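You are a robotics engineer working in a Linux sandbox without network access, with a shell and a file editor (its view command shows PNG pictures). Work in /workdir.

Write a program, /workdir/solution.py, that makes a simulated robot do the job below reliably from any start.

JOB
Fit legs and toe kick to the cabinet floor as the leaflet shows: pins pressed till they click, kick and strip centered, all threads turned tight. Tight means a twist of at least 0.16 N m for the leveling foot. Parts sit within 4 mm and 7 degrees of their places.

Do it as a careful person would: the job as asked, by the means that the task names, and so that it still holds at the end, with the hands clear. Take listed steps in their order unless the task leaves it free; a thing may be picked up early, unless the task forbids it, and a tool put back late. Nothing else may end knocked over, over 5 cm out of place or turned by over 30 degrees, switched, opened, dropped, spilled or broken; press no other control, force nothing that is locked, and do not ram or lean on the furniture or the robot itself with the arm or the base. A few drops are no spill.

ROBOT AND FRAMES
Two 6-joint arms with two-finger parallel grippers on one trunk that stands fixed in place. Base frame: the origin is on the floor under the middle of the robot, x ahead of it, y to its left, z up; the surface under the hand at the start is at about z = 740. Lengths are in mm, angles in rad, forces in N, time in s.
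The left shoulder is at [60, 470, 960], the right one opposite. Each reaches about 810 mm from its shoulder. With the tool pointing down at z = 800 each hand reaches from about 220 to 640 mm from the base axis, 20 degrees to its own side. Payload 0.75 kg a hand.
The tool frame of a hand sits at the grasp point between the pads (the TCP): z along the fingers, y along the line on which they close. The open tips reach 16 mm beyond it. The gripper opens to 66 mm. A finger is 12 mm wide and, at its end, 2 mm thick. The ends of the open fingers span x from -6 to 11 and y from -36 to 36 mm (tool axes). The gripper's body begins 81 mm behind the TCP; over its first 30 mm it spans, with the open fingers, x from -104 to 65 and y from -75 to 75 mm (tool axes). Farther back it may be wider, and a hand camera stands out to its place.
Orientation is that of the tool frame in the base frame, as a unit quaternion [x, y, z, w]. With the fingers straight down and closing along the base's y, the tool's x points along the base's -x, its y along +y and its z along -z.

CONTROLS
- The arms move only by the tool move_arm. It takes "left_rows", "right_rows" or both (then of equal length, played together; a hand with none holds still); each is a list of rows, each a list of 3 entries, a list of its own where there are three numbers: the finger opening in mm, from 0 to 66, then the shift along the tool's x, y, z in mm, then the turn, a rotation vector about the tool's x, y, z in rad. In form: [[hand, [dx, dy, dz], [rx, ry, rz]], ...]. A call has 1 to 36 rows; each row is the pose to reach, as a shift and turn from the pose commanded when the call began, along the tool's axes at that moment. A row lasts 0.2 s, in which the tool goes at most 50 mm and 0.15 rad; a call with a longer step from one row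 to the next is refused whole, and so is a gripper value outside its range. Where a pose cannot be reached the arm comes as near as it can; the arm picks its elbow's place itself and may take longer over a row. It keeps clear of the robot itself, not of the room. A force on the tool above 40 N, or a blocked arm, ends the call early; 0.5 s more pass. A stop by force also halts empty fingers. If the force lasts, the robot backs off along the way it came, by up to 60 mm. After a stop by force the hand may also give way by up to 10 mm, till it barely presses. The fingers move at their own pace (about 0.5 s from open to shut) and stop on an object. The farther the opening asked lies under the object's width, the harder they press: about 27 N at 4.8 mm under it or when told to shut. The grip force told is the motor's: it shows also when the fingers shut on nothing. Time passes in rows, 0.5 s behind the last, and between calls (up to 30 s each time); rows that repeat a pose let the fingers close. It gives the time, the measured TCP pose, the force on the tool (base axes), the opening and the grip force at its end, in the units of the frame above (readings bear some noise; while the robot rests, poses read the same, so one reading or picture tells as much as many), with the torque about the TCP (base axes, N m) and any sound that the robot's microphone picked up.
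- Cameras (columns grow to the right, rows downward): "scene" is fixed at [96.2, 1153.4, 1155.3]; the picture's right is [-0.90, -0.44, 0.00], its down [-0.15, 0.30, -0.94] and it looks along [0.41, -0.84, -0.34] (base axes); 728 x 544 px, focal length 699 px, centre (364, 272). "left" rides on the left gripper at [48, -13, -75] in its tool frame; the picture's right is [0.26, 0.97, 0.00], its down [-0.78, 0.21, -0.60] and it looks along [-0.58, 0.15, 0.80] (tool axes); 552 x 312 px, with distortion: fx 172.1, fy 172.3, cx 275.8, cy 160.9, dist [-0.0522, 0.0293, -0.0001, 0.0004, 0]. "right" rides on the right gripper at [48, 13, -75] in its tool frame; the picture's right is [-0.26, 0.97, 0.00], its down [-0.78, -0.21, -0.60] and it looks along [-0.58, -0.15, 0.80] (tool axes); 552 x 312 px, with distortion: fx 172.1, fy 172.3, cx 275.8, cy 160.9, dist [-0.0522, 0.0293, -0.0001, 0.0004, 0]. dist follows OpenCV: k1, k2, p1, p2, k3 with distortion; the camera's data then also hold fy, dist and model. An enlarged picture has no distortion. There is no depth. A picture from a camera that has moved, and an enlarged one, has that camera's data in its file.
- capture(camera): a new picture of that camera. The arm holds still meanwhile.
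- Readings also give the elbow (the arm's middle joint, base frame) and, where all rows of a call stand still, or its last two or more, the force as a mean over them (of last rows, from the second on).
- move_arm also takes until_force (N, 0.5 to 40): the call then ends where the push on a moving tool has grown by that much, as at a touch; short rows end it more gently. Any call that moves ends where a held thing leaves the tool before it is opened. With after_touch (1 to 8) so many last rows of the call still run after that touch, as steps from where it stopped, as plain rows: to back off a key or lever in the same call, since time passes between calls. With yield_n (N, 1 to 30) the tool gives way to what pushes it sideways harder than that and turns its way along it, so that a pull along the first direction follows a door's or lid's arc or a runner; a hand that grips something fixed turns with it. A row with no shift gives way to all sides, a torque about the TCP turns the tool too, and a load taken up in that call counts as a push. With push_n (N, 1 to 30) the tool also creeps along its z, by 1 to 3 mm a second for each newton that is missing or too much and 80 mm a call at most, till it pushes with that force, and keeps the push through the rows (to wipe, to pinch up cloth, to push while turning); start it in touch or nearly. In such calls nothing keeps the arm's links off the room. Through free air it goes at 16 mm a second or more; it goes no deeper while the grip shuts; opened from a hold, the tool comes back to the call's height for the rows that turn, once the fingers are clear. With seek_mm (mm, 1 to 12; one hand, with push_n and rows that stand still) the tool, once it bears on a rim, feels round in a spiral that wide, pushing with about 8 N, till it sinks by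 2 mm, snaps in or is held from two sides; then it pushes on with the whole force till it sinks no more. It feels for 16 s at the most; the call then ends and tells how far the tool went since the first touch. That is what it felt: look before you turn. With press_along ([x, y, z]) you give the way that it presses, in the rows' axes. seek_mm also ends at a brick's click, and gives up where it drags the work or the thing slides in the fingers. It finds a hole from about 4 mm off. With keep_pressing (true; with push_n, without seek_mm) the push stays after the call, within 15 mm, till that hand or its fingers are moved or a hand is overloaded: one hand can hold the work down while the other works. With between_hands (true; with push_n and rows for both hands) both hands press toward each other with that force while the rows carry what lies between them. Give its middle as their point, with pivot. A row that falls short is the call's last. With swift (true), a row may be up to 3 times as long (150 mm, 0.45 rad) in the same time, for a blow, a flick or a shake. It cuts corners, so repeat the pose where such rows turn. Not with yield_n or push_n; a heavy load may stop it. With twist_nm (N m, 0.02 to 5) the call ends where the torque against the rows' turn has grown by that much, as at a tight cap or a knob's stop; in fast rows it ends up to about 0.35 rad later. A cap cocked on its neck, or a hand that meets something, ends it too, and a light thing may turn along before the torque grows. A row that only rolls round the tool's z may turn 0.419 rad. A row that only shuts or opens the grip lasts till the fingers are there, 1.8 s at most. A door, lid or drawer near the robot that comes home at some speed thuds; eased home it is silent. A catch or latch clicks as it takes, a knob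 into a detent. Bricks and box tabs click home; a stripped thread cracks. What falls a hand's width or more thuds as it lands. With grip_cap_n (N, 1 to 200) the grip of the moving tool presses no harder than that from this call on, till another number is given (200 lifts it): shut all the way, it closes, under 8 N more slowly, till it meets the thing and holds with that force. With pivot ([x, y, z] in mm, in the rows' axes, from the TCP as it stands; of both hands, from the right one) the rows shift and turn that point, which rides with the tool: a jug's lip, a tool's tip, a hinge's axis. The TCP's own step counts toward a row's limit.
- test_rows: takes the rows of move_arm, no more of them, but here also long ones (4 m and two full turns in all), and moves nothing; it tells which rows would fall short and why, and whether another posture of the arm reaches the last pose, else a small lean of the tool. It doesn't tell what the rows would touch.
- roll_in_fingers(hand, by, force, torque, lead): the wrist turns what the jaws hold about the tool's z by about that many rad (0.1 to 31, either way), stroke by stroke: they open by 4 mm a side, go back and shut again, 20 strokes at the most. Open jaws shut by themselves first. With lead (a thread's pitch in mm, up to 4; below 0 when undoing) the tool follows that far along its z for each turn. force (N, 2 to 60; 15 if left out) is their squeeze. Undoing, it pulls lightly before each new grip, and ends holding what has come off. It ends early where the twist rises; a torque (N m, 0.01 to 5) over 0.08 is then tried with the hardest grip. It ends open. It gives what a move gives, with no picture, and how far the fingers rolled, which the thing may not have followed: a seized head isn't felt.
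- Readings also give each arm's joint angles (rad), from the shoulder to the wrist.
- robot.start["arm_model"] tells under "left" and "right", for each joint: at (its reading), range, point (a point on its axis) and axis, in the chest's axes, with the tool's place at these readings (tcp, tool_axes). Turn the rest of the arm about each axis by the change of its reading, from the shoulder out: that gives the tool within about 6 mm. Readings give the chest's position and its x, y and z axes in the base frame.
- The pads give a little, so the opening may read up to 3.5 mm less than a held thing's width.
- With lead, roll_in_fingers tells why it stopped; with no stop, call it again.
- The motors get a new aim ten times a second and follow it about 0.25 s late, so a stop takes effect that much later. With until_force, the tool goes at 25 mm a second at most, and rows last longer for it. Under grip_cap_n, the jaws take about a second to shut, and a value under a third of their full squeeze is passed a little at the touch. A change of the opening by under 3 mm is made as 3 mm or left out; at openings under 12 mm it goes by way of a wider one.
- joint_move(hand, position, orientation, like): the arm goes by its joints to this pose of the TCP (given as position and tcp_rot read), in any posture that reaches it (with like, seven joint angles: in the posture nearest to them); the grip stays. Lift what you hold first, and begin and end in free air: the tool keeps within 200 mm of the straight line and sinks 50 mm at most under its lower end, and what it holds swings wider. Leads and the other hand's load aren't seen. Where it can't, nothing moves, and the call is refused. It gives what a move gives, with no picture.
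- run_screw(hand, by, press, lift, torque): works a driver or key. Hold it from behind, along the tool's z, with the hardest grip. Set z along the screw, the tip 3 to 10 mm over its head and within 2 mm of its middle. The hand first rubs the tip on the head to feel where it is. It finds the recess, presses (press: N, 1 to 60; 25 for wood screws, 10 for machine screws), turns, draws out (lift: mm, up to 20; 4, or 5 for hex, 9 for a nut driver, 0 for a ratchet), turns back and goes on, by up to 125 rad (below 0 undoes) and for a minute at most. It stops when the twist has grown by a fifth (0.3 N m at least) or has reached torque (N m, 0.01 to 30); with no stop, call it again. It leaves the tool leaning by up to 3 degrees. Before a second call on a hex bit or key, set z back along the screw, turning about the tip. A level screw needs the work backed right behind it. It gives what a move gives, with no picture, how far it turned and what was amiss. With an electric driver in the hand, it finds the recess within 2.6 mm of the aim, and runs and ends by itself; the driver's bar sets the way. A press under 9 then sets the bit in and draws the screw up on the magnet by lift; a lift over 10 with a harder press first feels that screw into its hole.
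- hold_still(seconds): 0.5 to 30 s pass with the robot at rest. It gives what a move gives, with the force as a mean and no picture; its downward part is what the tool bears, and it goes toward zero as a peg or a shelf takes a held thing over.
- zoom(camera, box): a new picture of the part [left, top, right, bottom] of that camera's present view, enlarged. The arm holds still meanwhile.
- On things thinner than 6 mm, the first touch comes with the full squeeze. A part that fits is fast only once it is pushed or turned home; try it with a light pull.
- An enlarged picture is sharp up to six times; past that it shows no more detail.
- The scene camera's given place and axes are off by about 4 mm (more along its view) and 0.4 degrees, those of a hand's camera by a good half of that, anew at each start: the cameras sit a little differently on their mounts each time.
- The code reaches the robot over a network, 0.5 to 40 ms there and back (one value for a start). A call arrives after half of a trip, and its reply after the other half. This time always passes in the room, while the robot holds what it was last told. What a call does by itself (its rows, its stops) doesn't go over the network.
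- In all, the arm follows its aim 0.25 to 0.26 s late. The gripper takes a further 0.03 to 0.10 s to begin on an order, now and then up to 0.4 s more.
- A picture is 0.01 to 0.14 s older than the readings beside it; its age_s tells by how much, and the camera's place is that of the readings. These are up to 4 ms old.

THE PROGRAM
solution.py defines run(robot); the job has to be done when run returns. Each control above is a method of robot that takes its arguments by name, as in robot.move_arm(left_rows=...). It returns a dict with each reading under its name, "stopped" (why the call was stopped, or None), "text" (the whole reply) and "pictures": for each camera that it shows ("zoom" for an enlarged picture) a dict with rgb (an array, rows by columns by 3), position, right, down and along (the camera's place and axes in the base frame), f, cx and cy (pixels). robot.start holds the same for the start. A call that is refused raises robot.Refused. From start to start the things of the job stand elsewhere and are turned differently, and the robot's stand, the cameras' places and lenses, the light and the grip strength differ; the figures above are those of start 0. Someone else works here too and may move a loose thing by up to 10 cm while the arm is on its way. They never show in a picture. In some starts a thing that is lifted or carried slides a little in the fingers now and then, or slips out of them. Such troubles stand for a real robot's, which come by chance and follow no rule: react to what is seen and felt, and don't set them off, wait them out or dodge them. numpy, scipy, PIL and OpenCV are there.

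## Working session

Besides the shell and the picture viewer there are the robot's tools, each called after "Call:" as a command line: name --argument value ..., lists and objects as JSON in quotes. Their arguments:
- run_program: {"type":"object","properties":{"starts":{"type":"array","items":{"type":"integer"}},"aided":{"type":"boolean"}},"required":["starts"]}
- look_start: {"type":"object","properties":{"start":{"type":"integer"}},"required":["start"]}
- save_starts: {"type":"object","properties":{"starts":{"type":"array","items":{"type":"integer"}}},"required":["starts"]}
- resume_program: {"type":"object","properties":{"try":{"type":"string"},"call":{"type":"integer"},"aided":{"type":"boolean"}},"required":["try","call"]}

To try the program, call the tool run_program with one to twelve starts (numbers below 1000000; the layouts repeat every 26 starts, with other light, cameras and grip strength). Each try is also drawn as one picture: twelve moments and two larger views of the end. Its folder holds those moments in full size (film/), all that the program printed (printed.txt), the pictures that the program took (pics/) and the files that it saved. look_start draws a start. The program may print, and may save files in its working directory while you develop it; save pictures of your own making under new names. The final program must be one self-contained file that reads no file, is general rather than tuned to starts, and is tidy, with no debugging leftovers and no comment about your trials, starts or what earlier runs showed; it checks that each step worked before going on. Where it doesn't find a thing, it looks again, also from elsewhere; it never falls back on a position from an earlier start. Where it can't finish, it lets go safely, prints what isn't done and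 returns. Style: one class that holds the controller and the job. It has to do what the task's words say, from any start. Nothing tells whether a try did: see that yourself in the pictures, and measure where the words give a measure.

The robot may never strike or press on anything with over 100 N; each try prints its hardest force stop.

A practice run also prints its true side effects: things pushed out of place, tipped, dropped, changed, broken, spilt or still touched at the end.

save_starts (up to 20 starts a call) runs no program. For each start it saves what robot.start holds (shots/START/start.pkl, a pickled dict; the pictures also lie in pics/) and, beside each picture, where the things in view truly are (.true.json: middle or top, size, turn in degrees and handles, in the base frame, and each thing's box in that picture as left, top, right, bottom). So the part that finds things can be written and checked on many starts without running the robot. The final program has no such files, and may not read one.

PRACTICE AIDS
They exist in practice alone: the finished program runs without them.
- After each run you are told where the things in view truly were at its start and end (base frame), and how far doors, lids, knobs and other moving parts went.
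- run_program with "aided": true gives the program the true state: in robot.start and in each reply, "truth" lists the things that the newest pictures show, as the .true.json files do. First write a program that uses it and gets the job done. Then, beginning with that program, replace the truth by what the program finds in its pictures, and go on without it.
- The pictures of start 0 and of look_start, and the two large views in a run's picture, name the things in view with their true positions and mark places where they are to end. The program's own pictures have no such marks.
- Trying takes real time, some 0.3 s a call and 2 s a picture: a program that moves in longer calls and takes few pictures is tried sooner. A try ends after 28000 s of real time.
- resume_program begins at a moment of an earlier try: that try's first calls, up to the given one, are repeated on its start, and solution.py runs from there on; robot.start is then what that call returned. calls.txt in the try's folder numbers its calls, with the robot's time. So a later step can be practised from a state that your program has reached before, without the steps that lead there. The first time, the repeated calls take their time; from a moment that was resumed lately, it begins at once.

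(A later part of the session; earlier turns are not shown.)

```bash
cd /workdir; ls; wc -l src/*; grep -E "trace|wring|TEXT|DONE|TROUBLE" runs/031_start0/log.txt | cut -c1-260 | head -60
```

```text
__pycache__
build.sh
calib1.py
calib2.py
dbg.py
devlib.py
dims.py
dv.py
ed.py
exp.py
explib.py
fing.py
fing2.py
fr2.py
fr3.py
fr4.py
fr5.py
fr6.py
fric.py
mkstate.py
mont.py
mv.py
off.py
pics
runs
shots
solution.py
src
start0
t1.py
t10.py
t2.py
t3.py
t4.py
t5.py
t6.py
t7.py
t8.py
t9.py
tmp
   196 src/a_geom.py
   156 src/b_model.py
   188 src/c_vis.py
   241 src/d_find.py
    98 src/e_grasp.py
   210 src/f_arm.py
   222 src/g_look.py
   105 src/h_plan.py
   134 src/i_pick.py
   256 src/j_place.py
    77 src/k_screw.py
   124 src/l_job.py
     4 src/z_run.py
  2011 total
[ 128 #328]   trace 12 [ 1.1  1.2 -0.5 -0.1 -0.1  0.9] twist -0.08 F [-3.7  1.3 -2.8]
[ 146 #329]   trace 12 [ 1.7  1.2 -0.5 -0.  -0.2  1. ] twist -0.06 F [ 0.5  0.9 -3.9]
[ 164 #330]   trace 11 [ 1.1 -1.4  0.2 -0.1 -0.2  0.7] twist -0.09 F [ 0.7 -0.8 -2.3]
[ 180 #334]   trace 33 [ 1.3  0.6  1.6 -0.1 -0.2  0.3] twist 0.02 F [-0.9  1.6  0.1]
[ 209 #336]   trace 12 [ 1.3 -0.7  1.6 -0.1 -0.2  0.7] twist -0.07 F [ 1.7 -1.2  0.8]
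[ 228 #337]   trace 12 [ 1.  -0.8  1.  -0.  -0.2  1. ] twist -0.08 F [ 3.  -1.3  0.2]
[ 246 #338]   trace 11 [ 0.8  0.1  1.1 -0.  -0.1  0.9] twist -0.04 F [-2.  -0.3 -0.4]
[ 263 #342]   trace 33 [ 0.8  0.4  2.5  0.  -0.1  0.1] twist -0.03 F [-2.9  0.9  0.2]
[ 291 #344]   trace 12 [ 1.4 -0.4  2.3 -0.1 -0.3  0.8] twist -0.04 F [ 1.4 -1.3  0.7]
[ 308 #345]   trace 12 [ 1.4 -0.3  2.2 -0.1 -0.2  0.7] twist -0.1 F [ 1.1 -0.7  0.9]
[ 323 #346]   trace 11 [ 1.4 -0.3  2.  -0.1 -0.2  0.4] twist -0.02 F [-3.9  1.4  1.1]
[ 343 #350]   trace 33 [ 2.  -0.6  2.6 -0.3 -0.5  0.5] twist -0.03 F [ 2.7 -1.9  1.2]
[ 370 #352]   trace 12 [ 0.9 -0.2  2.2 -0.2 -0.3  1.6] twist -0.19 F [ 1.1 -0.7 -1.4]
[ 382 #353]   wring 0.18 43.5 16.9
[ 396 #354]   wring 0.22 43.5 17.3
[ 412 #355]   wring 0.21 43.5 17.0
[ 427 #356]   wring 0.26 43.5 17.3
[ 443 #357]   wring 0.33 43.5 17.0
[ 497 #365]   trace 2 [-0.2  1.2 -0.8 -0.2  0.   2.4] twist -0.32 F [ 1.8  0.6 -0.7]
[ 509 #366]   trace 2 [ 0.   2.4 -0.9 -0.1  0.1  3.2] twist -0.43 F [ 0.   0.6 -3. ]
[ 520 #367]   trace 2 [ 0.   2.5 -0.9 -0.1  0.1  4.9] twist -0.7 F [-0.7  0.5 -3.3]
[ 531 #368]   trace 2 [-0.7  0.9 -0.4 -0.2  0.2  4. ] twist -0.5 F [-6.6  2.  -5.9]
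[ 542 #369]   trace 2 [-0.8 -0.7 -0.5 -0.2  0.1  4.5] twist -0.68 F [-1.6 -0.6 -0.9]
[ 554 #370]   trace 2 [ 0.2  1.7 -0.4 -0.1  0.1  4. ] twist -0.56 F [-3.4  1.3 -2.2]
```

```bash
cd /workdir; cat src/a_geom.py src/b_model.py
```

```text
"""Fit legs, clips, feet, toe kick and sealing strip to a cabinet floor panel with two arms."""
from functools import lru_cache
from types import SimpleNamespace as Record

import cv2
import numpy as np
from scipy.optimize import least_squares
from scipy.spatial import ConvexHull
from scipy.spatial.transform import Rotation

PI = np.pi
DEG = PI / 180
EX, EY, EZ = np.eye(3)


# ---------------------------------------------------------------- rigid frames

def turn(vector):
    return cv2.Rodrigues(np.asarray(vector, float))[0]


def rotvec(R):
    return Rotation.from_matrix(R[:3, :3]).as_rotvec()


def frame(p=(0, 0, 0), R=None):
    T = np.eye(4)
    T[:3, 3] = p
    if R is not None:
        T[:3, :3] = R
    return T


def inv(T):
    return frame(-T[:3, 3] @ T[:3, :3], T[:3, :3].T)


def apply(T, P):
    return np.asarray(P) @ T[:3, :3].T + T[:3, 3]


def moved(T, shift):
    return frame(T[:3, 3] + shift, T[:3, :3])


def nudged(T, x):
    """T shifted by x[:3] and turned about its origin by x[3:], both in the outer axes."""
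    return frame(T[:3, 3] + x[:3], turn(x[3:]) @ T[:3, :3])


def gap(A, B):
    """The nudge that takes B to A."""
    return np.r_[A[:3, 3] - B[:3, 3], rotvec(A[:3, :3] @ B[:3, :3].T)]


def unit(v):
    v = np.asarray(v, float)
    return v / np.maximum(np.linalg.norm(v, axis=-1, keepdims=True), 1e-9)


def norm(v):
    return float(np.linalg.norm(v))


def skew(v):
    return np.cross(np.eye(3), v)


def angle_between(a, b):
    return float(np.arccos(np.clip(unit(a) @ unit(b), -1, 1)))


def aligning(a, b):
    """The least rotation that takes direction a to direction b."""
    return turn(unit(np.cross(a, b)) * angle_between(a, b))


def heading(T):
    return float(np.arctan2(T[1, 0], T[0, 0]))


def upright(T, z):
    """T set level at height z."""
    return frame([*T[:2, 3], z], turn(EZ * heading(T)))


def spread(mm, degrees, axes=np.eye(3), lever=(0, 0, 0)):
    """Covariance of a nudge, given along axes, with the turns about a point at lever from the origin."""
    M = np.kron(np.eye(2), axes)
    M[:3, 3:] = skew(lever) @ axes
    sigma = np.r_[np.broadcast_to(mm, 3), np.broadcast_to(degrees, 3) * DEG]
    return M @ np.diag(sigma ** 2) @ M.T


# ---------------------------------------------------------------- shapes

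def shape(boxes=(), rods=(), wedges=(), rings=(), patches=(), step=1.5):
    """Convex solids with sampled edges.

    boxes: x0, x1, y0, y1, z0, z1, edge radius. rods: x, y, z0, z1, radius, edge radius.
    wedges: two level rectangles x0, x1, y0, y1, z. rings: x, y, z, radius of a bore.
    patches: x0, x1, y0, y1, z of a label.
    """
    corners, edges = [], []

    def line(a, b, n1, n2, bevel, flat=False):
        count = max(1, round(norm(b - a) / step))
        for t in (np.arange(count) + .5) / count:
            edges.append([*(a + t * (b - a)), *unit(b - a), *n1, *n2, bevel, flat])

    def circle(x, y, z, radius, n1, side, bevel, flat=False):
        for a in np.linspace(0, 2 * PI, max(14, round(2 * PI * radius / step)), endpoint=False):
            out = np.array([np.cos(a), np.sin(a), 0])
            edges.append([*([x, y, z] + radius * out), *np.cross(EZ, out), *n1, *(side * out), bevel, flat])

    def face_normal(grid, axis, side):
        face = grid.take(side, axis)
        normal = unit(np.cross(face[1, 1] - face[0, 0], face[1, 0] - face[0, 1]))
        return normal * np.sign(normal @ (face.mean((0, 1)) - grid.mean((0, 1, 2))))

    for low, high, bevel in [((*b[:4], b[4]), (*b[:4], b[5]), b[6]) for b in boxes] + [(*w, 0) for w in wedges]:
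        grid = np.array([[[[r[i], r[2 + j], r[4]] for r in (low, high)] for j in (0, 1)] for i in (0, 1)], float)
        corners.append(grid.reshape(8, 3))
        for i, j in ((0, 1), (0, 2), (1, 2)):
            for si, sj in np.ndindex(2, 2):
                line(*grid.take(sj, j).take(si, i), face_normal(grid, i, si), face_normal(grid, j, sj), bevel)
    for x, y, z0, z1, radius, bevel in rods:
        a = np.linspace(0, 2 * PI, 16, endpoint=False)
        corners.append(np.array([[x + radius * np.cos(t), y + radius * np.sin(t), z] for t in a for z in (z0, z1)]))
        circle(x, y, z0, radius, -EZ, 1, bevel)
        circle(x, y, z1, radius, EZ, 1, bevel)
    for x, y, z, radius in rings:
        circle(x, y, z, radius, EZ, 0, 0, True)
    for x0, x1, y0, y1, z in patches:
        loop = np.array([[x0, y0, z], [x1, y0, z], [x1, y1, z], [x0, y1, z]], float)
        for a, b in zip(loop, np.roll(loop, 1, 0)):
            line(a, b, EZ, 0 * EZ, 0, True)
    planes = [np.unique(ConvexHull(c).equations.round(5), axis=0) for c in corners]
    points = np.vstack(corners)
    s = Record(corners=corners, planes=np.vstack(planes), first=np.cumsum([0] + [len(p) for p in planes[:-1]]),
               rods=rods, step=step, low=points.min(0), high=points.max(0), edges=np.reshape(edges, (-1, 14)))
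    s.middle, s.radius = (s.low + s.high) / 2, norm(s.high - s.low) / 2
    p, n1, n2 = s.edges[:, :3], s.edges[:, 6:9], s.edges[:, 9:12]
    filled = sum(distance(s, p + .3 * (a * n1 + b * n2)) < 0 for a in (-1, 1) for b in (-1, 1))
    s.edges[filled != 1, 12] = 0
    s.edges[filled == 3, 6:12] = 0
    s.edges = s.edges[(filled % 2 == 1) | (s.edges[:, 13] > 0)]
    return s


def distance(s, P):
    """Lower bound of the distance from points to a shape; below zero inside it."""
    return np.maximum.reduceat(P @ s.planes[:, :3].T + s.planes[:, 3], s.first, axis=1).min(1)


def hidden(s, P, eye, skin=.25):
    """Which points the shape hides from the eye (all in the shape's frame)."""
    height = P @ s.planes[:, :3].T + s.planes[:, 3] + skin
    rate = (eye - P) @ s.planes[:, :3].T
    t = -height / np.where(abs(rate) < 1e-9, 1e-9, rate)
    enter = np.maximum.reduceat(np.where(rate <= -1e-9, t, 0), s.first, axis=1)
    leave = np.minimum.reduceat(np.where(rate > -1e-9, t, 1), s.first, axis=1)
    return (np.maximum(enter, 0) < np.minimum(leave, 1)).any(1)


def outline(s, eye):
    """Points, tangents and weights of the edges that a shape shows to an eye in its own frame."""
    e = s.edges
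    P, D, n1, n2, bevel = e[:, :3], e[:, 3:6], e[:, 6:9], e[:, 9:12], e[:, 12:13]
    ray = unit(eye - P)
    f1, f2 = (n1 * ray).sum(1), (n2 * ray).sum(1)
    rim = f1 * f2 < 0
    side = unit(np.cross(D, ray))
    side *= np.sign((side * (n1 + n2)).sum(1))[:, None]
    P = P + bevel * (np.where(rim[:, None], side, unit(n1 + n2)) - n1 - n2)
    front = (np.maximum(f1, f2) > .02) | ~n1.any(1)
    weight = np.where(rim | (e[:, 13] > 0), 1, np.where(n1.any(1) & (e[:, 12] < .6), .5, .25))
    test, P, D, weight = [e[front, :3]], [P[front]], [D[front]], [weight[front]]
    for x, y, z0, z1, radius, bevel in s.rods:
        away = eye[:2] - [x, y]
        if norm(away) > 1.05 * radius:
            z = np.arange(z0 + bevel + .5, z1 - bevel, s.step)
            for a in np.arctan2(away[1], away[0]) + np.arccos(radius / norm(away)) * np.array([-1, 1]):
                P.append(np.c_[np.tile([x + radius * np.cos(a), y + radius * np.sin(a)], (len(z), 1)), z])
                test.append(P[-1])
                D.append(np.tile(EZ, (len(z), 1)))
                weight.append(np.ones(len(z)))
    seen = ~hidden(s, np.vstack(test), eye)
    return np.vstack(P)[seen], np.vstack(D)[seen], np.concatenate(weight)[seen]


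def tube(outer, inner, z0, z1, bevel=0):
    """The four walls of a square tube, by its half widths."""
    return [(-outer, outer, inner, outer, z0, z1, bevel), (-outer, outer, -outer, -inner, z0, z1, bevel),
            (inner, outer, -inner, inner, z0, z1, bevel), (-outer, -inner, -inner, inner, z0, z1, bevel)]


# ---------------------------------------------------------------- the things of the job

TABLE, TABLE_EDGE = 740., 230.
PANEL_TOP = TABLE + 18
CORNERS = [(x, y) for y in (55, -85) for x in (-150, 150)]
SOCKET_SEATS = [frame([x, y, 0], turn(EZ * PI * (x > 0))) for x, y in CORNERS]
# For each kind, in the leaflet's order: what it goes to, its seats in the panel's frame, how far above the seat
# it meets its opening, the height of the point that meets it, and the force that takes it down.
FITS = {
    'socket': Record(base='panel', seats=SOCKET_SEATS, entry=9., nose=-9., force=8.),
    'pin': Record(base='socket', seats=[T @ frame([44, 0, 4]) for T in SOCKET_SEATS], entry=14.3, nose=-14.3, force=6.),
    'leg': Record(base='socket', seats=[frame([x, y, 4]) for x, y in CORNERS], entry=22., nose=0., force=4.),
    'clip': Record(base='leg', seats=[frame([x, y, 26]) for x, y in CORNERS[:2]], entry=68., nose=0., force=4.),
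    'foot': Record(base='leg', seats=[frame([x, y, 94]) for x, y in CORNERS], entry=12., nose=0., force=3.),
    'kick': Record(base='panel', seats=[frame([0, 89.85, 29.2])], entry=24.8, nose=0., force=7.),
    'strip': Record(base='panel', seats=[frame([0, 89.85, 97.2])], entry=12., nose=0., force=7.),
}
LANES = {'kick': frame([0, 8, 0]), 'strip': frame([0, -30, 0])}
THREAD_PITCH, THREAD_TRAVEL = 2., 5.
BORES = [(side * x, row + y, 0, 3.9) for side in (-1, 1) for row in (55, -85)
         for x, y in ((162, 13), (162, -13), (124, 0), (106, 0))]
SHAPES = {
    'panel': shape([(-190, 190, -125, 125, -18, 0, 0)], rings=BORES, step=2.5,
                   patches=[(-65, 65, 53, 71, 0), (-55, 55, -40, 0, 0)]),
    'socket': shape([(-21, 56, -21, 21, 0, 4, .3), *tube(18.45, 14.45, 4, 26, .3)], rings=[(44, 0, 4, 4.6)],
                    rods=[(x, y, -9, 0, 3.4, .9) for x, y in ((-12, 13), (-12, -13), (26, 0))]),
    'pin': shape(rods=[(0, 0, 0, 14, 8, 1.5), (0, 0, -14.3, 0, 3.5, 1.9)], step=1),
    'leg': shape([(-14, 14, -14, 14, 0, 90, 1)], [(0, 0, 90, 102, 4.4, .5)]),
    'clip': shape([*tube(18.5, 14.45, 0, 24, .3), (-14, 14, 18.5, 28.5, 0, 28, .7),
                   (-14, 14, 28.5, 41.2, 0, 3.2, .2), (-14, 14, 41.2, 45.8, 0, 28, .7)]),
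    'foot': shape(rods=[(0, 0, 0, 16.3, 16.6, 0), (0, 0, 16.3, 24, 23, 1)]),
    'kick': shape([(-190, 190, -6, 6, 0, 80, 1)], step=3),
    'strip': shape([(-190, 190, -9.6, 9.6, 12, 16, .9), (-190, 190, 6.5, 9.6, 0, 12, .9),
                    (-190, 190, -9.6, -6.5, 0, 12, .9)], step=3),
    'block': shape([(-100, 100, -18, 18, 0, 20, 0)], rings=[(x, 0, 20, 4.2) for x in (-75, -25, 25, 75)], step=2.5),
    'stand': shape([(-80, 80, -17, 17, 0, 6, 0), (-80, 80, -17, -6.5, 6, 18, 0), (-80, 80, 6.5, 17, 6, 18, 0)], step=3),
    'leaflet': shape([(0, 3, -206, 206, 0, 295, 0)], step=4),
    'platform': shape([(-300, 172, -700, 700, 0, 835, 0)], [(60, y, 835, 990, 95, 0) for y in (-470, 470)], step=200),
}
LEAFLET_LEAN = turn(EY * 30 * DEG)
BODY = shape([(-30, 30, -77, 77, -108, -76, 0), (-115, -30, -25, 25, -140, -92, 0),
              (30, 65, -30, 30, -105, -68, 0), (-35, 35, -35, 35, -230, -108, 0)], step=14)
PAD_X = 3.
FINGER_TIP = np.array([PAD_X, 0, 16])


@lru_cache(None)
def fingers(opening, grow=0.):
    """Both fingers in the tool frame, thickened by grow."""
    def level(side, x0, x1, thick, z):
        return (PAD_X + x0 - grow, PAD_X + x1 + grow, *sorted(side * np.array([opening / 2, opening / 2 + thick + grow])), z)
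    return shape(wedges=[w for side in (-1, 1) for w in (
        (level(side, -22, 21, 25, -50), level(side, -5, 5, 2, 16 + grow)),
        (level(side, -26, 22, 26, -80), level(side, -22, 23, 26, -45)))], step=7)


def finger_tips(opening):
    tips = shape(wedges=[((PAD_X - 11, PAD_X + 12, *sorted(side * (opening / 2 + np.array([.8, 11.5]))), -14),
                          (PAD_X - 5, PAD_X + 5, *sorted(side * (opening / 2 + np.array([0, 1.7]))), 16))
                         for side in (-1, 1)], step=1)
    tips.edges = tips.edges[tips.edges[:, 2] > -6]
    return tips


def skin_points(s, spacing):
    """Points spread over the edges and faces of a shape."""
    points = [s.edges[:, :3], *s.corners]
    for c in s.corners:
        a, b = c[np.array(np.triu_indices(len(c), 1))[:, ::1 if len(c) == 8 else 5]]
        points += [a + t * (b - a) for t in np.linspace(0, 1, 2 + int(np.ptp(c, axis=0).max() / spacing))]
    points = np.vstack(points)
    return points[np.unique(np.round(points / spacing), axis=0, return_index=True)[1]]


@lru_cache(None)
def hand_points(opening):
    jaws = fingers(opening)
    return np.vstack([skin_points(BODY, 16), *BODY.corners, skin_points(jaws, 7), *jaws.corners])


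@lru_cache(None)
def part_points(kind):
    s = SHAPES[kind]
    return np.vstack([skin_points(s, 7 if s.radius < 100 else 12), *s.corners])


# ---------------------------------------------------------------- arm kinematics

SIDE = {'left': 1, 'right': -1}
OTHER = {'left': 'right', 'right': 'left'}
UPPER_ARM, FOREARM, HAND, ELBOW_SET = np.hypot(300, 59.55), 300., 199.8, np.arctan2(59.55, 300)
LOWEST_JOINTS = np.array([-2., -1.2, .33, -2.3, .25, -2.9])
HIGHEST_JOINTS = np.array([2., 1.21, 3., 2.3, 2.1, 2.9])
PLAY = np.array([2.7, 6.3, 7, 3, 3.5, 2.5]) / 1000
PLAY_UNDER_WEIGHT = np.array([0, .9, 0, 0, 0, 0]) / 1000
SAG = np.array([0, -2.3, -2.2, -12, -6, 0]) / 1000
STIFFNESS = np.array([55., 265, 250, 25, 90, 10])
MIDDLE_JOINTS = np.array([.6, .4, 1.5, 0, 1.2, .5])


def shoulder(hand):
    return np.array([60., 470. * SIDE[hand], 960.])


def chain(hand, q):
    """Tool pose, joint axes and points on them, for joint angles q."""
    mirror = -SIDE[hand]
    base = turn(EZ * mirror * q[0])
    arm = base @ turn(EY * (q[1] + q[2] - PI / 2))
    rolled = arm @ turn(EX * mirror * q[3])
    R = rolled @ turn(EY * q[4]) @ turn(EX * mirror * q[5]) @ turn(EY * PI / 2)
    root = shoulder(hand)
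    elbow = root + base @ [np.sin(q[1] + ELBOW_SET), 0, np.cos(q[1] + ELBOW_SET)] * UPPER_ARM
    wrist = elbow + arm[:, 0] * FOREARM
    axes = np.array([mirror * EZ, base[:, 1], base[:, 1], mirror * arm[:, 0], rolled[:, 1], mirror * R[:, 2]])
    return frame(wrist + R[:, 2] * HAND, R), axes, np.array([root, root, elbow, wrist, wrist, wrist])


def forward(hand, q):
    return chain(hand, q)[0]


def inverse(hand, T):
    """Joint angles for tool poses with the elbow up; beyond reach the arm is left stretched."""
    mirror = -SIDE[hand]
    x, y, z = np.moveaxis(T[..., :3, 3] - T[..., :3, 2] * HAND - shoulder(hand), -1, 0)
    d = np.clip(np.sqrt(x * x + y * y + z * z), 50, UPPER_ARM + FOREARM - 1e-6)
    swing = np.arctan2(y, x)
    rise = np.arccos((UPPER_ARM ** 2 + d * d - FOREARM ** 2) / (2 * UPPER_ARM * d))
    bend = np.arccos((d * d - UPPER_ARM ** 2 - FOREARM ** 2) / (2 * UPPER_ARM * FOREARM))
    q1, q2 = np.arctan2(np.hypot(x, y), z) - rise - ELBOW_SET, bend + ELBOW_SET
    c, s, cp, sp = np.cos(swing), np.sin(swing), np.sin(q1 + q2), -np.cos(q1 + q2)
    axes = np.moveaxis(np.array([[c * cp, s * cp, -sp], [-s, c, 0 * c], [c * sp, s * sp, cp]]), (0, 1), (-2, -1))
    M = axes @ T[..., :3, :3]
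    return np.stack([mirror * swing, q1, q2, mirror * np.arctan2(M[..., 1, 2], -M[..., 2, 2]),
                     np.arccos(np.clip(M[..., 0, 2], -1, 1)), mirror * np.arctan2(M[..., 0, 1], -M[..., 0, 0])], -1)


def weight_on(hand, q):
    """The torque of the arm's own weight on each joint, to scale."""
    T, axes, points = chain(hand, q)
    masses = ((points[1] + points[2]) / 2, (points[2] + points[3]) / 2, T[:3, 3] - 120 * T[:3, 2])
    return sum(((c - points)[:, 1::-1] * axes[:, :2] * [-1, 1]).sum(1) * (np.arange(6) <= last)
               for c, last in zip(masses, (1, 2, 4))) / 110


def joint_error(hand, q, error):
    """True minus read joint angles; error holds offsets, gains and sag under the arm's weight."""
    return error[:6] + error[6:12] * (q - MIDDLE_JOINTS) + error[12:18] * weight_on(hand, q)


def pointing(yaw, tilt=0., roll=0.):
    """Tool axes: fingers down, turned by yaw, their tips swung forward by tilt and to the left by roll."""
    return turn(EZ * yaw) @ turn(-EY * tilt) @ turn(EX * roll) @ np.diag([-1., 1, -1])
```

```bash
cd /workdir; cat src/c_vis.py src/d_find.py
```

```text
# ---------------------------------------------------------------- pictures

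def lens_of(picture):
    """The camera's data as the robot gives them."""
    axes = Rotation.from_matrix(np.transpose([picture['right'], picture['down'], picture['along']]))
    T = frame(picture['position'], axes.as_matrix())
    return Record(given=T, T=T, f=picture['f'], centre=np.array([picture['cx'], picture['cy']]),
                  size=np.array(picture['rgb'].shape[1::-1]))


def box_around(lens, T, points, margin):
    """The part of the picture of a camera at T that shows world points with a margin in mm."""
    uv, depth = project(Record(T=T, f=lens.f, centre=lens.centre), points)
    pad = margin * lens.f / np.maximum(depth[:, None], 40)
    low, high = np.clip((uv - pad).min(0), 0, lens.size), np.clip((uv + pad).max(0), 0, lens.size)
    half = lens.size / 2 * np.clip(((high - low) / lens.size).max(), 1 / 5.5, 1)
    middle = np.clip((low + high) / 2, half, lens.size - half)
    return [*(middle - half).tolist(), *(middle + half).tolist()]


def make_view(picture):
    """A picture to work with. Its pose T and its screens, (shape, pose) pairs in the way, are set by the caller."""
    lens = lens_of(picture)
    return Record(rgb=np.asarray(picture['rgb'], np.uint8), given=lens.T, T=lens.T, f=lens.f, centre=lens.centre - .5,
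                  size=lens.size, screens=[], token=object())


def recent(count):
    """Keep what a function gave for the views that it was last asked about."""
    def wrap(function):
        kept = {}

        def cached(view, *args):
            key = (view.token, *args)
            kept[key] = kept.pop(key) if key in kept else function(view, *args)
            if len(kept) > count:
                del kept[next(iter(kept))]
            return kept[key]
        return cached
    return wrap


def smoothed(view):
    return cv2.GaussianBlur(view.rgb.astype(np.float32), (0, 0), .7)


@recent(4)
def gradients(view):
    """The picture's slopes along its columns and rows, and their size in its grain."""
    image = smoothed(view)
    gx, gy = (cv2.Sobel(image, -1, *d, scale=1 / 8) for d in ((1, 0), (0, 1)))
    return gx, gy, max(float(np.median(np.sqrt((gx[::2, ::2] ** 2 + gy[::2, ::2] ** 2).mean(2)))), .3)


def project(view, P):
    Y = (P - view.T[:3, 3]) @ view.T[:3, :3]
    depth = np.maximum(Y[..., 2:], 1.)
    return Y[..., :2] / depth * view.f + view.centre, depth[..., 0]


def on_plane(view, uv, z):
    """Where the rays through pixels meet a level plane."""
    uv = np.asarray(uv, float)
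    ray = np.concatenate([(uv - view.centre) / view.f, np.ones_like(uv[..., :1])], -1) @ view.T[:3, :3].T
    return view.T[:3, 3] + ray * ((z - view.T[2, 3]) / np.minimum(ray[..., 2:], -1e-3))


def in_picture(view, uv, margin=3):
    return ((uv > margin) & (uv < view.size - 1 - margin)).all(-1)


def sample(image, uv):
    uv = uv.astype(np.float32)
    return cv2.remap(image, uv[..., 0], uv[..., 1], cv2.INTER_LINEAR, borderMode=cv2.BORDER_REPLICATE)


def unscreened(view, P, screens=()):
    free = np.ones(len(P), bool)
    for s, T in [*view.screens, *screens]:
        back = inv(T)
        free &= ~hidden(s, apply(back, P), apply(back, view.T[:3, 3]))
    return free


def visible_edges(view, s, T, screens=()):
    """Edge points of a posed shape in view: world points, pixel normals and weights."""
    P, D, weight = outline(s, apply(inv(T), view.T[:3, 3]))
    P, D = apply(T, P), D @ T[:3, :3].T
    uv, depth = project(view, P)
    along = project(view, P + .1 * D)[0] - uv
    length = np.linalg.norm(along, axis=1) * 10
    keep = in_picture(view, uv) & (depth > 20)
    keep[keep] = unscreened(view, P[keep], screens)
    weight = weight * np.minimum(1, length * s.step / 2) * np.minimum(1, 2 * length * depth / view.f)
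    return P[keep], unit(along[keep])[:, ::-1] * [1, -1], weight[keep]


def edge_peaks(view, uv, normal, reach):
    """Along each normal: the offsets and strengths (0 to 1) of the edges that cross it."""
    offsets = np.arange(-reach - 1, reach + 2, dtype=float)
    line = uv[:, None] + offsets[:, None] * normal[:, None]
    tangent = (normal[:, ::-1] * [1, -1])[:, None]
    *slopes, grain = gradients(view)
    gx, gy = (sum(sample(g, line + t * tangent) for t in (-1.2, 0, 1.2)) / 3 for g in slopes)
    nx, ny = normal[:, None, :1], normal[:, None, 1:]
    across = np.sqrt(((gx * nx + gy * ny) ** 2).mean(2))
    astray = np.sqrt(((gx * ny - gy * nx) ** 2).mean(2))
    a, b, c = across[:, :-2], across[:, 1:-1], across[:, 2:]
    peak = (b > a) & (b >= c) & (astray[:, 1:-1] < .45 * b)
    sharp = np.maximum(b - .8 * np.minimum(np.roll(across, 3, 1), np.roll(across, -3, 1))[:, 1:-1], 0)
    fine = np.clip(.5 * (a - c) / np.minimum(a - 2 * b + c, -1e-6), -.5, .5)
    return offsets[1:-1] + fine, peak * sharp ** 2 / (sharp ** 2 + (2 * grain) ** 2)


def fit(s, T0, prior, views, screens=(), blur=4., start=None):
    """The pose near T0 (covariance prior) that lays the shape's edges on those of the pictures.

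    blur is how many pixels the start may be off. The result also tells the share of the edges
    that were found (score), how much of them was in view (seen) and the covariance (cov).
    """
    T, stiff = T0 if start is None else start, np.linalg.inv(prior)
    result = Record(T=T, score=0., seen=0., cov=prior, info=0 * stiff)
    for sigma in [*np.geomspace(max(blur, .8), .8, 2 + int(2 * np.log2(max(blur, 1)))), .7]:
        found = []
        for view in views:
            P, normal, weight = visible_edges(view, s, T, screens)
            if len(P):
                uv = project(view, P)[0]
                found.append((view, apply(inv(T), P), normal, weight, uv,
                              *edge_peaks(view, uv, normal, int(2.5 * sigma + 1))))
        if not found:
            return result
        for _ in range(3):
            H, g, hit, total = np.zeros((6, 6)), np.zeros(6), 0, 0
            for view, local, normal, weight, uv0, offset, strength in found:
                P = apply(T, local)
                uv, depth = project(view, P)
                miss = offset - ((uv - uv0) * normal).sum(1)[:, None]
                like = strength * np.exp(-.5 * (miss / sigma) ** 2)
                mass = like.sum(1)
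                pull = np.c_[normal * view.f, -((uv - view.centre) * normal).sum(1)] / depth[:, None] @ view.T[:3, :3].T
                J = np.c_[pull, np.cross(P - T[:3, 3], pull)]
                w = weight ** 2 * mass / (mass + .15) / (2 * sigma ** 2 + 1)
                H += J.T @ (J * w[:, None])
                g += J.T @ (w * (like * miss).sum(1) / (mass + 1e-9))
                hit += weight @ (strength * np.exp(-.5 * (miss / 1.2) ** 2)).max(1)
                total += weight.sum()
            T = nudged(T, np.linalg.solve(H + stiff, g - stiff @ gap(T, T0)))
        result = Record(T=T, score=hit / max(total, 1e-6), seen=total, cov=np.linalg.inv(H + stiff), info=H)
    return result


@recent(60)
def ridges(view):
    """For each pixel, how clear an edge runs through it and in which direction, both from 0 to 255."""
    gx, gy, grain = gradients(view)
    xx, xy, yy = ((a * b).mean(2) for a, b in ((gx, gx), (gx, gy), (gy, gy)))
    size, angle = np.sqrt(xx + yy), .5 * np.arctan2(2 * xy, xx - yy)
    normal = np.stack([np.cos(angle), np.sin(angle)], -1)
    grid = np.stack(np.meshgrid(*map(np.arange, view.size)), -1)
    near = [sample(size, grid + k * normal) for k in (-1, 1, -3, 3)]
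    sharp = np.maximum(size - .8 * np.minimum(*near[2:]), 0) * (size >= np.maximum(*near[:2]))
    return np.uint8(255 * sharp ** 2 / (sharp ** 2 + (3 * grain) ** 2)), np.uint8(angle % PI / PI * 255)


@recent(16)
def soft_ridges(view, radius):
    """Eight maps, one for each edge direction, of how near a clear edge lies, from 0 to 255."""
    strength, angle = ridges(view)
    shares = np.float32(np.maximum(np.cos(2 * PI * (np.arange(256) / 255 - np.arange(8)[:, None] / 8)), 0) ** 3)
    return np.uint8([np.minimum(cv2.GaussianBlur(strength * share[angle], (0, 0), radius) * 2.5 * radius, 255)
                     for share in shares])


def vote(view, s, T, shifts, grid, screens=(), most=90):
    """For each shift of the posed shape, the share of its edges near edges of the picture; and their weight."""
    P, normal, weight = visible_edges(view, s, T, screens)
    if weight.sum() < 4:
        return np.zeros(len(shifts)), 0.
    total, pick = weight.sum(), np.linspace(0, len(P) - 1, min(most, len(P))).astype(int)
    P, normal, weight = P[pick], normal[pick], weight[pick]
    uv, depth = project(view, P + shifts[:, None])
    maps = soft_ridges(view, int(np.clip(round(.5 * grid * view.f / np.median(depth)), 1, 6)))
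    u, v = np.moveaxis(np.clip(np.rint(uv), 0, view.size - 1).astype(int), -1, 0)
    direction = np.rint(np.arctan2(normal[:, 1], normal[:, 0]) * 8 / PI).astype(int) % 8
    return (maps[direction, v, u] * in_picture(view, uv, 0)) @ weight / weight.sum() / 255, total


# ---------------------------------------------------------------- finding things

# For each kind: how many there are, the height of its telling face, and the least and most of its
# brightness, warmth (red over blue, logarithmic) and redness (red over green), against the table top.
LOOKS = {
    'kick': (1, 826, (.1, .9), (-1., -.2), (-.6, -.07)), 'strip': (1, 756, (.15, .85), (.3, .8), (.22, .42)),
    'block': (1, 760, (.75, 2.), (.28, .8), (.06, .3)), 'pin': (4, 748, (.2, 2.), (.8, 4.), (.38, 2.)),
    'socket': (4, 760, (0., .55), (-.35, .3), (-.15, .15)), 'foot': (4, 764, (0., .6), (-.35, .3), (-.15, .15)),
    'leg': (4, 830, (.3, 2.5), (-.4, .2), (-.2, .12)), 'clip': (2, 764, (.2, 2.5), (-.5, .15), (-.2, .12)),
}
# The directions of a part that can point down when it rests on the table; the usual ones first.
DOWNS = {
    'socket': [(0, 0, -1), (0, 0, 1), (0, 1, .116), (0, -1, .116), (-1, 0, .116)],
    'pin': [(1, 0, 0), (0, 0, 1), (1, 0, -.36)], 'leg': [(0, 0, -1), (1, 0, 0)],
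    'foot': [(0, 0, -1), (0, 0, 1), (1, 0, -.393)],
    'clip': [(0, 0, -1), (1, 0, 0), (-1, 0, 0), (0, -1, 0), (0, 1, 0), (0, -.108, 1)],
    'kick': [(0, 0, -1), (0, 1, 0)], 'strip': [(0, 0, -1), (0, 1, 0), (0, 0, 1)], 'block': [(0, 0, -1)],
}
USUAL = {'pin': 2}
FOLDS = {'pin': 0, 'foot': 0, 'leg': 4, 'kick': 2, 'strip': 2, 'block': 2}
CELL = 4.
GRID = np.stack(np.meshgrid(np.arange(240, 860, CELL), np.arange(-500, 770, CELL), [0.], indexing='ij'), -1)[:, :, 0]


def resting(kind, down, place, yaw, level=TABLE):
    """The pose of a part that rests on a level with its middle over place."""
    down = unit(down)
    R = turn(EZ * yaw) @ (turn(EX * PI) if down[2] > .999 else aligning(down, -EZ))
    s = SHAPES[kind]
    return frame([*(place[:2] - (R @ s.middle)[:2]), level - (np.vstack(s.corners) @ R[2]).min()], R)


def yaws(kind, down, step):
    folds = FOLDS.get(kind, 1) if abs(unit(down)[2]) > .999 else 1
    return np.arange(0, 2 * PI / folds - 1e-6, step * DEG) if folds else [0.]


def middle_of(thing):
    return apply(thing.T, SHAPES[thing.kind].middle)


def table_colour(views, panel):
    places = GRID[2:110:4, 10:-10:4].reshape(-1, 3) + EZ * TABLE
    places = places[distance(SHAPES['panel'], apply(inv(panel), places)) > 10]
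    pixels = [(view, project(view, places)[0]) for view in views]
    return np.median(np.vstack([sample(smoothed(view), uv[None])[0][in_picture(view, uv)] for view, uv in pixels]), 0)


def tint(view, kind):
    """Which pixels have the colour of a kind."""
    r, g, b = np.moveaxis((smoothed(view) + 2) / view.white, 2, 0)
    marks = (r + g + b) / 3, np.log(r / b), np.log(r / g)
    return np.prod([(m > low) & (m < high) for m, (low, high) in zip(marks, LOOKS[kind][2:])], 0).astype(np.float32)


def covered(view, screens):
    """Which pixels the posed shapes take up."""
    mask = np.zeros(view.size[::-1], np.uint8)
    for s, T in screens:
        for corners in s.corners:
            P = apply(T, corners)
            P = np.vstack([P + t * (np.roll(P, k, 0) - P) for k in (1, 2, 4) for t in (0, .25, .5, .75)])
            uv, depth = project(view, P)
            if (depth > 8).sum() > 2:
                cv2.fillConvexPoly(mask, cv2.convexHull(np.rint(uv[depth > 8]).astype(np.int32)), 1)
    return cv2.dilate(mask, np.ones((7, 7))) > 0


def heat(views, kind, screens, level=None):
    """For each cell of the table, how well the views agree that the kind's colour shows there."""
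    places = GRID + EZ * (level or LOOKS[kind][1])
    screens = [(s, T) for s, T in screens if apply(T, np.vstack(s.corners))[:, 2].max() > places[0, 0, 2] - 25]
    votes, weights = np.zeros((2, *GRID.shape[:2]))
    for view in views:
        free = ~covered(view, view.screens + screens)
        marks = tint(view, kind) * free
        if kind in ('leg', 'clip'):
            marks = np.minimum(cv2.GaussianBlur(ridges(view)[0] * marks, (0, 0), view.f / 60) / 34, 1)
        uv, depth = project(view, places)
        weight = in_picture(view, uv) * (sample(free.astype(np.float32), uv) > .5) * (300 / np.maximum(depth, 200)) ** 3
        votes += weight * sample(marks, uv)
        weights += weight
    return (votes / (weights + .15)).astype(np.float32)


def slide(mm=6., degrees=8.):
    """Covariance of a thing that rests on a level surface."""
    return spread([mm, mm, 1.], [.6, .6, degrees])


def agree(kind, T, views, screens=(), blur=4.):
    """Fit a resting thing in each view that shows it, and join the results."""
    s, fits = SHAPES[kind], []
    for view in views:
        uv, depth = project(view, apply(T, np.vstack(s.corners)))
        if (in_picture(view, uv) & (depth < 520)).any() or s.radius > 90:
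            fits.append(fit(s, T, spread([6, 6, 2], [1, 1, 8]), [view], screens, blur))
    fits = [f for f in fits if f.seen > 10]
    H, g = np.linalg.inv(slide(20, 20)), np.zeros(6)
    for f in fits:
        if f.score > .45:
            weight = f.info @ np.linalg.inv(np.eye(6) + spread(1.5, .3) @ f.info)
            H, g = H + weight, g + weight @ gap(f.T, T)
    seen = sum(f.seen for f in fits)
    return Record(kind=kind, T=nudged(T, np.linalg.solve(H, g) * [1, 1, 0, 0, 0, 1]), fitted=False, seen=seen,
                  score=sum(f.score * f.seen for f in fits) / (seen + 8))


def best_votes(kind, poses, views, shifts, grid, screens=()):
    """Pairs of share and pose: for each posed shape the shift that the views speak for most, best first."""
    shares, weights = np.zeros((len(poses), len(shifts))), np.full((len(poses), 1), 8.)
    for view in views:
        for k, T in enumerate(poses):
            share, weight = vote(view, SHAPES[kind], T, shifts, grid, screens)
            shares[k] += share * weight
            weights[k] += weight
    found = [(share.max(), moved(T, shifts[share.argmax()])) for T, share in zip(poses, shares / weights)]
    return sorted(found, key=lambda pair: -pair[0])


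def square(half_x, half_y, step):
    return np.array([[x, y, 0] for x in np.arange(-half_x, half_x + .1, step) for y in np.arange(-half_y, half_y + .1, step)])


def guesses(kind, place, views, screens, downs, step, level):
    """The views that show a place best, and the likely rests of a part there as (share, pose, down)."""
    probes = np.vstack([[*place[:2], level + z] + square(20, 20, 20) for z in (0, SHAPES[kind].high[2])])

    def worth(view):
        uv, depth = project(view, probes)
        return (in_picture(view, uv, 6) & unscreened(view, probes, screens)).mean() ** 2 * min(view.f / depth.mean(), 1.3)

    best = [view for view in sorted(views, key=worth)[:-3:-1] if worth(view) > .05]
    step *= .7 if kind == 'pin' else 1
    found = []
    for down in (downs or DOWNS[kind][:USUAL.get(kind, 1)]) if best else ():
        poses = [resting(kind, down, place, yaw, level) for yaw in yaws(kind, down, 20 if kind == 'pin' else 3.4 * step)]
        found += [(*pair, down) for pair in best_votes(kind, poses, best, square(7 * step, 7 * step, step), step, screens)[:3]]
    return best, sorted(found, key=lambda guess: -guess[0])


def find_near(kind, place, views, screens=(), downs=None, level=TABLE):
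    """The best fit of a part of that kind around a place."""
    best, likely = guesses(kind, place, views, screens, downs, 3., level)
    found = [Record(score=0.)]
    for _, T, down in likely[:6]:
        T = fit(SHAPES[kind], T, slide(), best[:1], screens, best[0].f / 85).T
        T = resting(kind, down, apply(T, SHAPES[kind].middle), yaw_of(T, kind, down), level)
        found.append(agree(kind, T, views, screens))
    return max(found, key=lambda thing: thing.score)


def yaw_of(T, kind, down):
    return rotvec(T[:3, :3] @ resting(kind, down, EZ, 0)[:3, :3].T)[2]


def find_bar(kind, views, screens, level=TABLE):
    """The best fit of one of the long things."""
    s, warm = SHAPES[kind], heat(views, kind, screens)
    offsets, best = square(200, 200, CELL).reshape(101, 101, 3), (0, None)
    for yaw in np.arange(0, PI, 2 * DEG):
        x, y, _ = np.moveaxis(abs(offsets @ turn(EZ * yaw)), 2, 0)
        inside = (x < s.high[0]) * np.clip(s.high[1] + 2 - y, 0, 4)
        around = (x < s.high[0] + 20) * (y < s.high[1] + 22) * (inside == 0)
        match = cv2.filter2D(warm, -1, inside / inside.sum() - .7 * around / around.sum(), borderType=cv2.BORDER_CONSTANT)
        place = GRID.reshape(-1, 3)[match.argmax()]
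        best = max(best, (match.max(), (place, yaw)), key=lambda pair: pair[0])
    if best[0] < .15:
        return Record(score=0.)
    place, yaw = best[1]
    poses = [resting(kind, -EZ, place, yaw + extra * DEG, level) for extra in np.arange(-3, 3.1, 1)]
    T = best_votes(kind, poses, views, square(6, 15, 3) @ turn(EZ * yaw).T, 3, screens)[0][1]
    return agree(kind, agree(kind, T, views, screens, 6).T, views, screens)


def end_of(view, kind, T, end):
    """How far from the middle of a posed bar the colour of its top ends on one side; None where it doesn't show."""
    x = np.arange(135, 245, .25)
    lines = np.array([np.c_[end * x, 0 * x + y, 0 * x + SHAPES[kind].high[2]] for y in (-2, 0, 2)])
    uv = project(view, apply(T, lines))[0]
    colour = np.log(sample(smoothed(view), uv).mean(0) + 8)
    jump = np.linalg.norm(colour[10:] - colour[:-10], axis=1) * in_picture(view, uv).all(0)[10:]
    first = np.argmax(jump > .25)
    if jump[first] > .25 and unscreened(view, apply(T, lines[1, :first + 20])).all():
        inner, outer = (np.exp(colour[np.clip(first + k, 0, len(x) - 1)]) for k in (-2, 18))
        share = np.clip((outer - np.exp(colour[first:first + 18])) @ (outer - inner) / norm(outer - inner) ** 2, 0, 1)
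        return x[first] + .25 * (share.sum() - .5)
    return None


def find_leaflet(views, kick, screens):
    poses = [frame([max(kick[0], 650) + 75, kick[1], TABLE], turn(EZ * yaw * DEG) @ LEAFLET_LEAN) for yaw in range(-12, 13, 3)]
    T = best_votes('leaflet', poses, views, square(95, 150, 5), 6, screens)[0][1]
    return agree('leaflet', T, views, screens, 8)


def screens_of(things):
    return [(SHAPES[thing.kind], thing.T) for thing in things if thing.kind != 'platform']


def find_parts(kind, views, things, wanted, downs=None, panel=None):
    """Up to wanted further parts of a kind, away from the known things: on the table, or else on the panel."""
    level, things = PANEL_TOP if panel else TABLE, [thing for thing in things if thing is not panel]
    height = level + 14 if downs else LOOKS[kind][1]
    warm = cv2.GaussianBlur(heat(views, kind, screens_of(things), height), (0, 0), 1 if kind == 'pin' else 2.5)

    def outside(thing, z):
        return distance(SHAPES[thing.kind], apply(inv(thing.T), GRID.reshape(-1, 3) + EZ * z)).reshape(warm.shape)

    for thing in things:
        warm *= outside(thing, level + 12) > (2 if kind == 'pin' else 8)
    if panel:
        warm *= outside(panel, level - 5) < 0
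    seeds, found = [], []
    while warm.max() > .1 and len(seeds) < 40:
        seeds.append(GRID.reshape(-1, 3)[warm.argmax()])
        warm *= np.linalg.norm(GRID - seeds[-1], axis=2) > (20 if kind == 'pin' else 32)

    def around(place):
        return [t for t in things + found if norm(middle_of(t)[:2] - place[:2]) < SHAPES[t.kind].radius + 110]

    ranked = [guess for seed in seeds for guess in guesses(kind, seed, views, screens_of(around(seed)), downs, 5., level)[1][:1]]
    for _, T, _ in sorted(ranked, key=lambda guess: -guess[0])[:3 * wanted + 3]:
        place = apply(T, SHAPES[kind].middle)
        if sum(part.score > .55 for part in found) < wanted and all(norm(middle_of(part) - place) > 18 for part in found):
            part = find_near(kind, place, views, screens_of(around(place)), downs, level)
            if part.score > .4 and middle_of(part)[0] > TABLE_EDGE + 8 and not any(overlap(part, other) for other in around(place)):
                found.append(part)
    return sorted(found, key=lambda part: -part.score)[:wanted]


def credible(kind, found):
    """Whether a close look found a part. A leg has the grey of the table and shows only some of its edges."""
    return found.score > (.35 if kind == 'leg' and found.T[2, 3] < TABLE + 8 else .47)


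def overlap(a, b):
    """Whether a would stand inside the bounds of b."""
    s, P = SHAPES[b.kind], apply(inv(b.T) @ a.T, part_points(a.kind))
    return ((P > s.low + 3.5) & (P < s.high - 3.5)).all(1).mean() > .02
```

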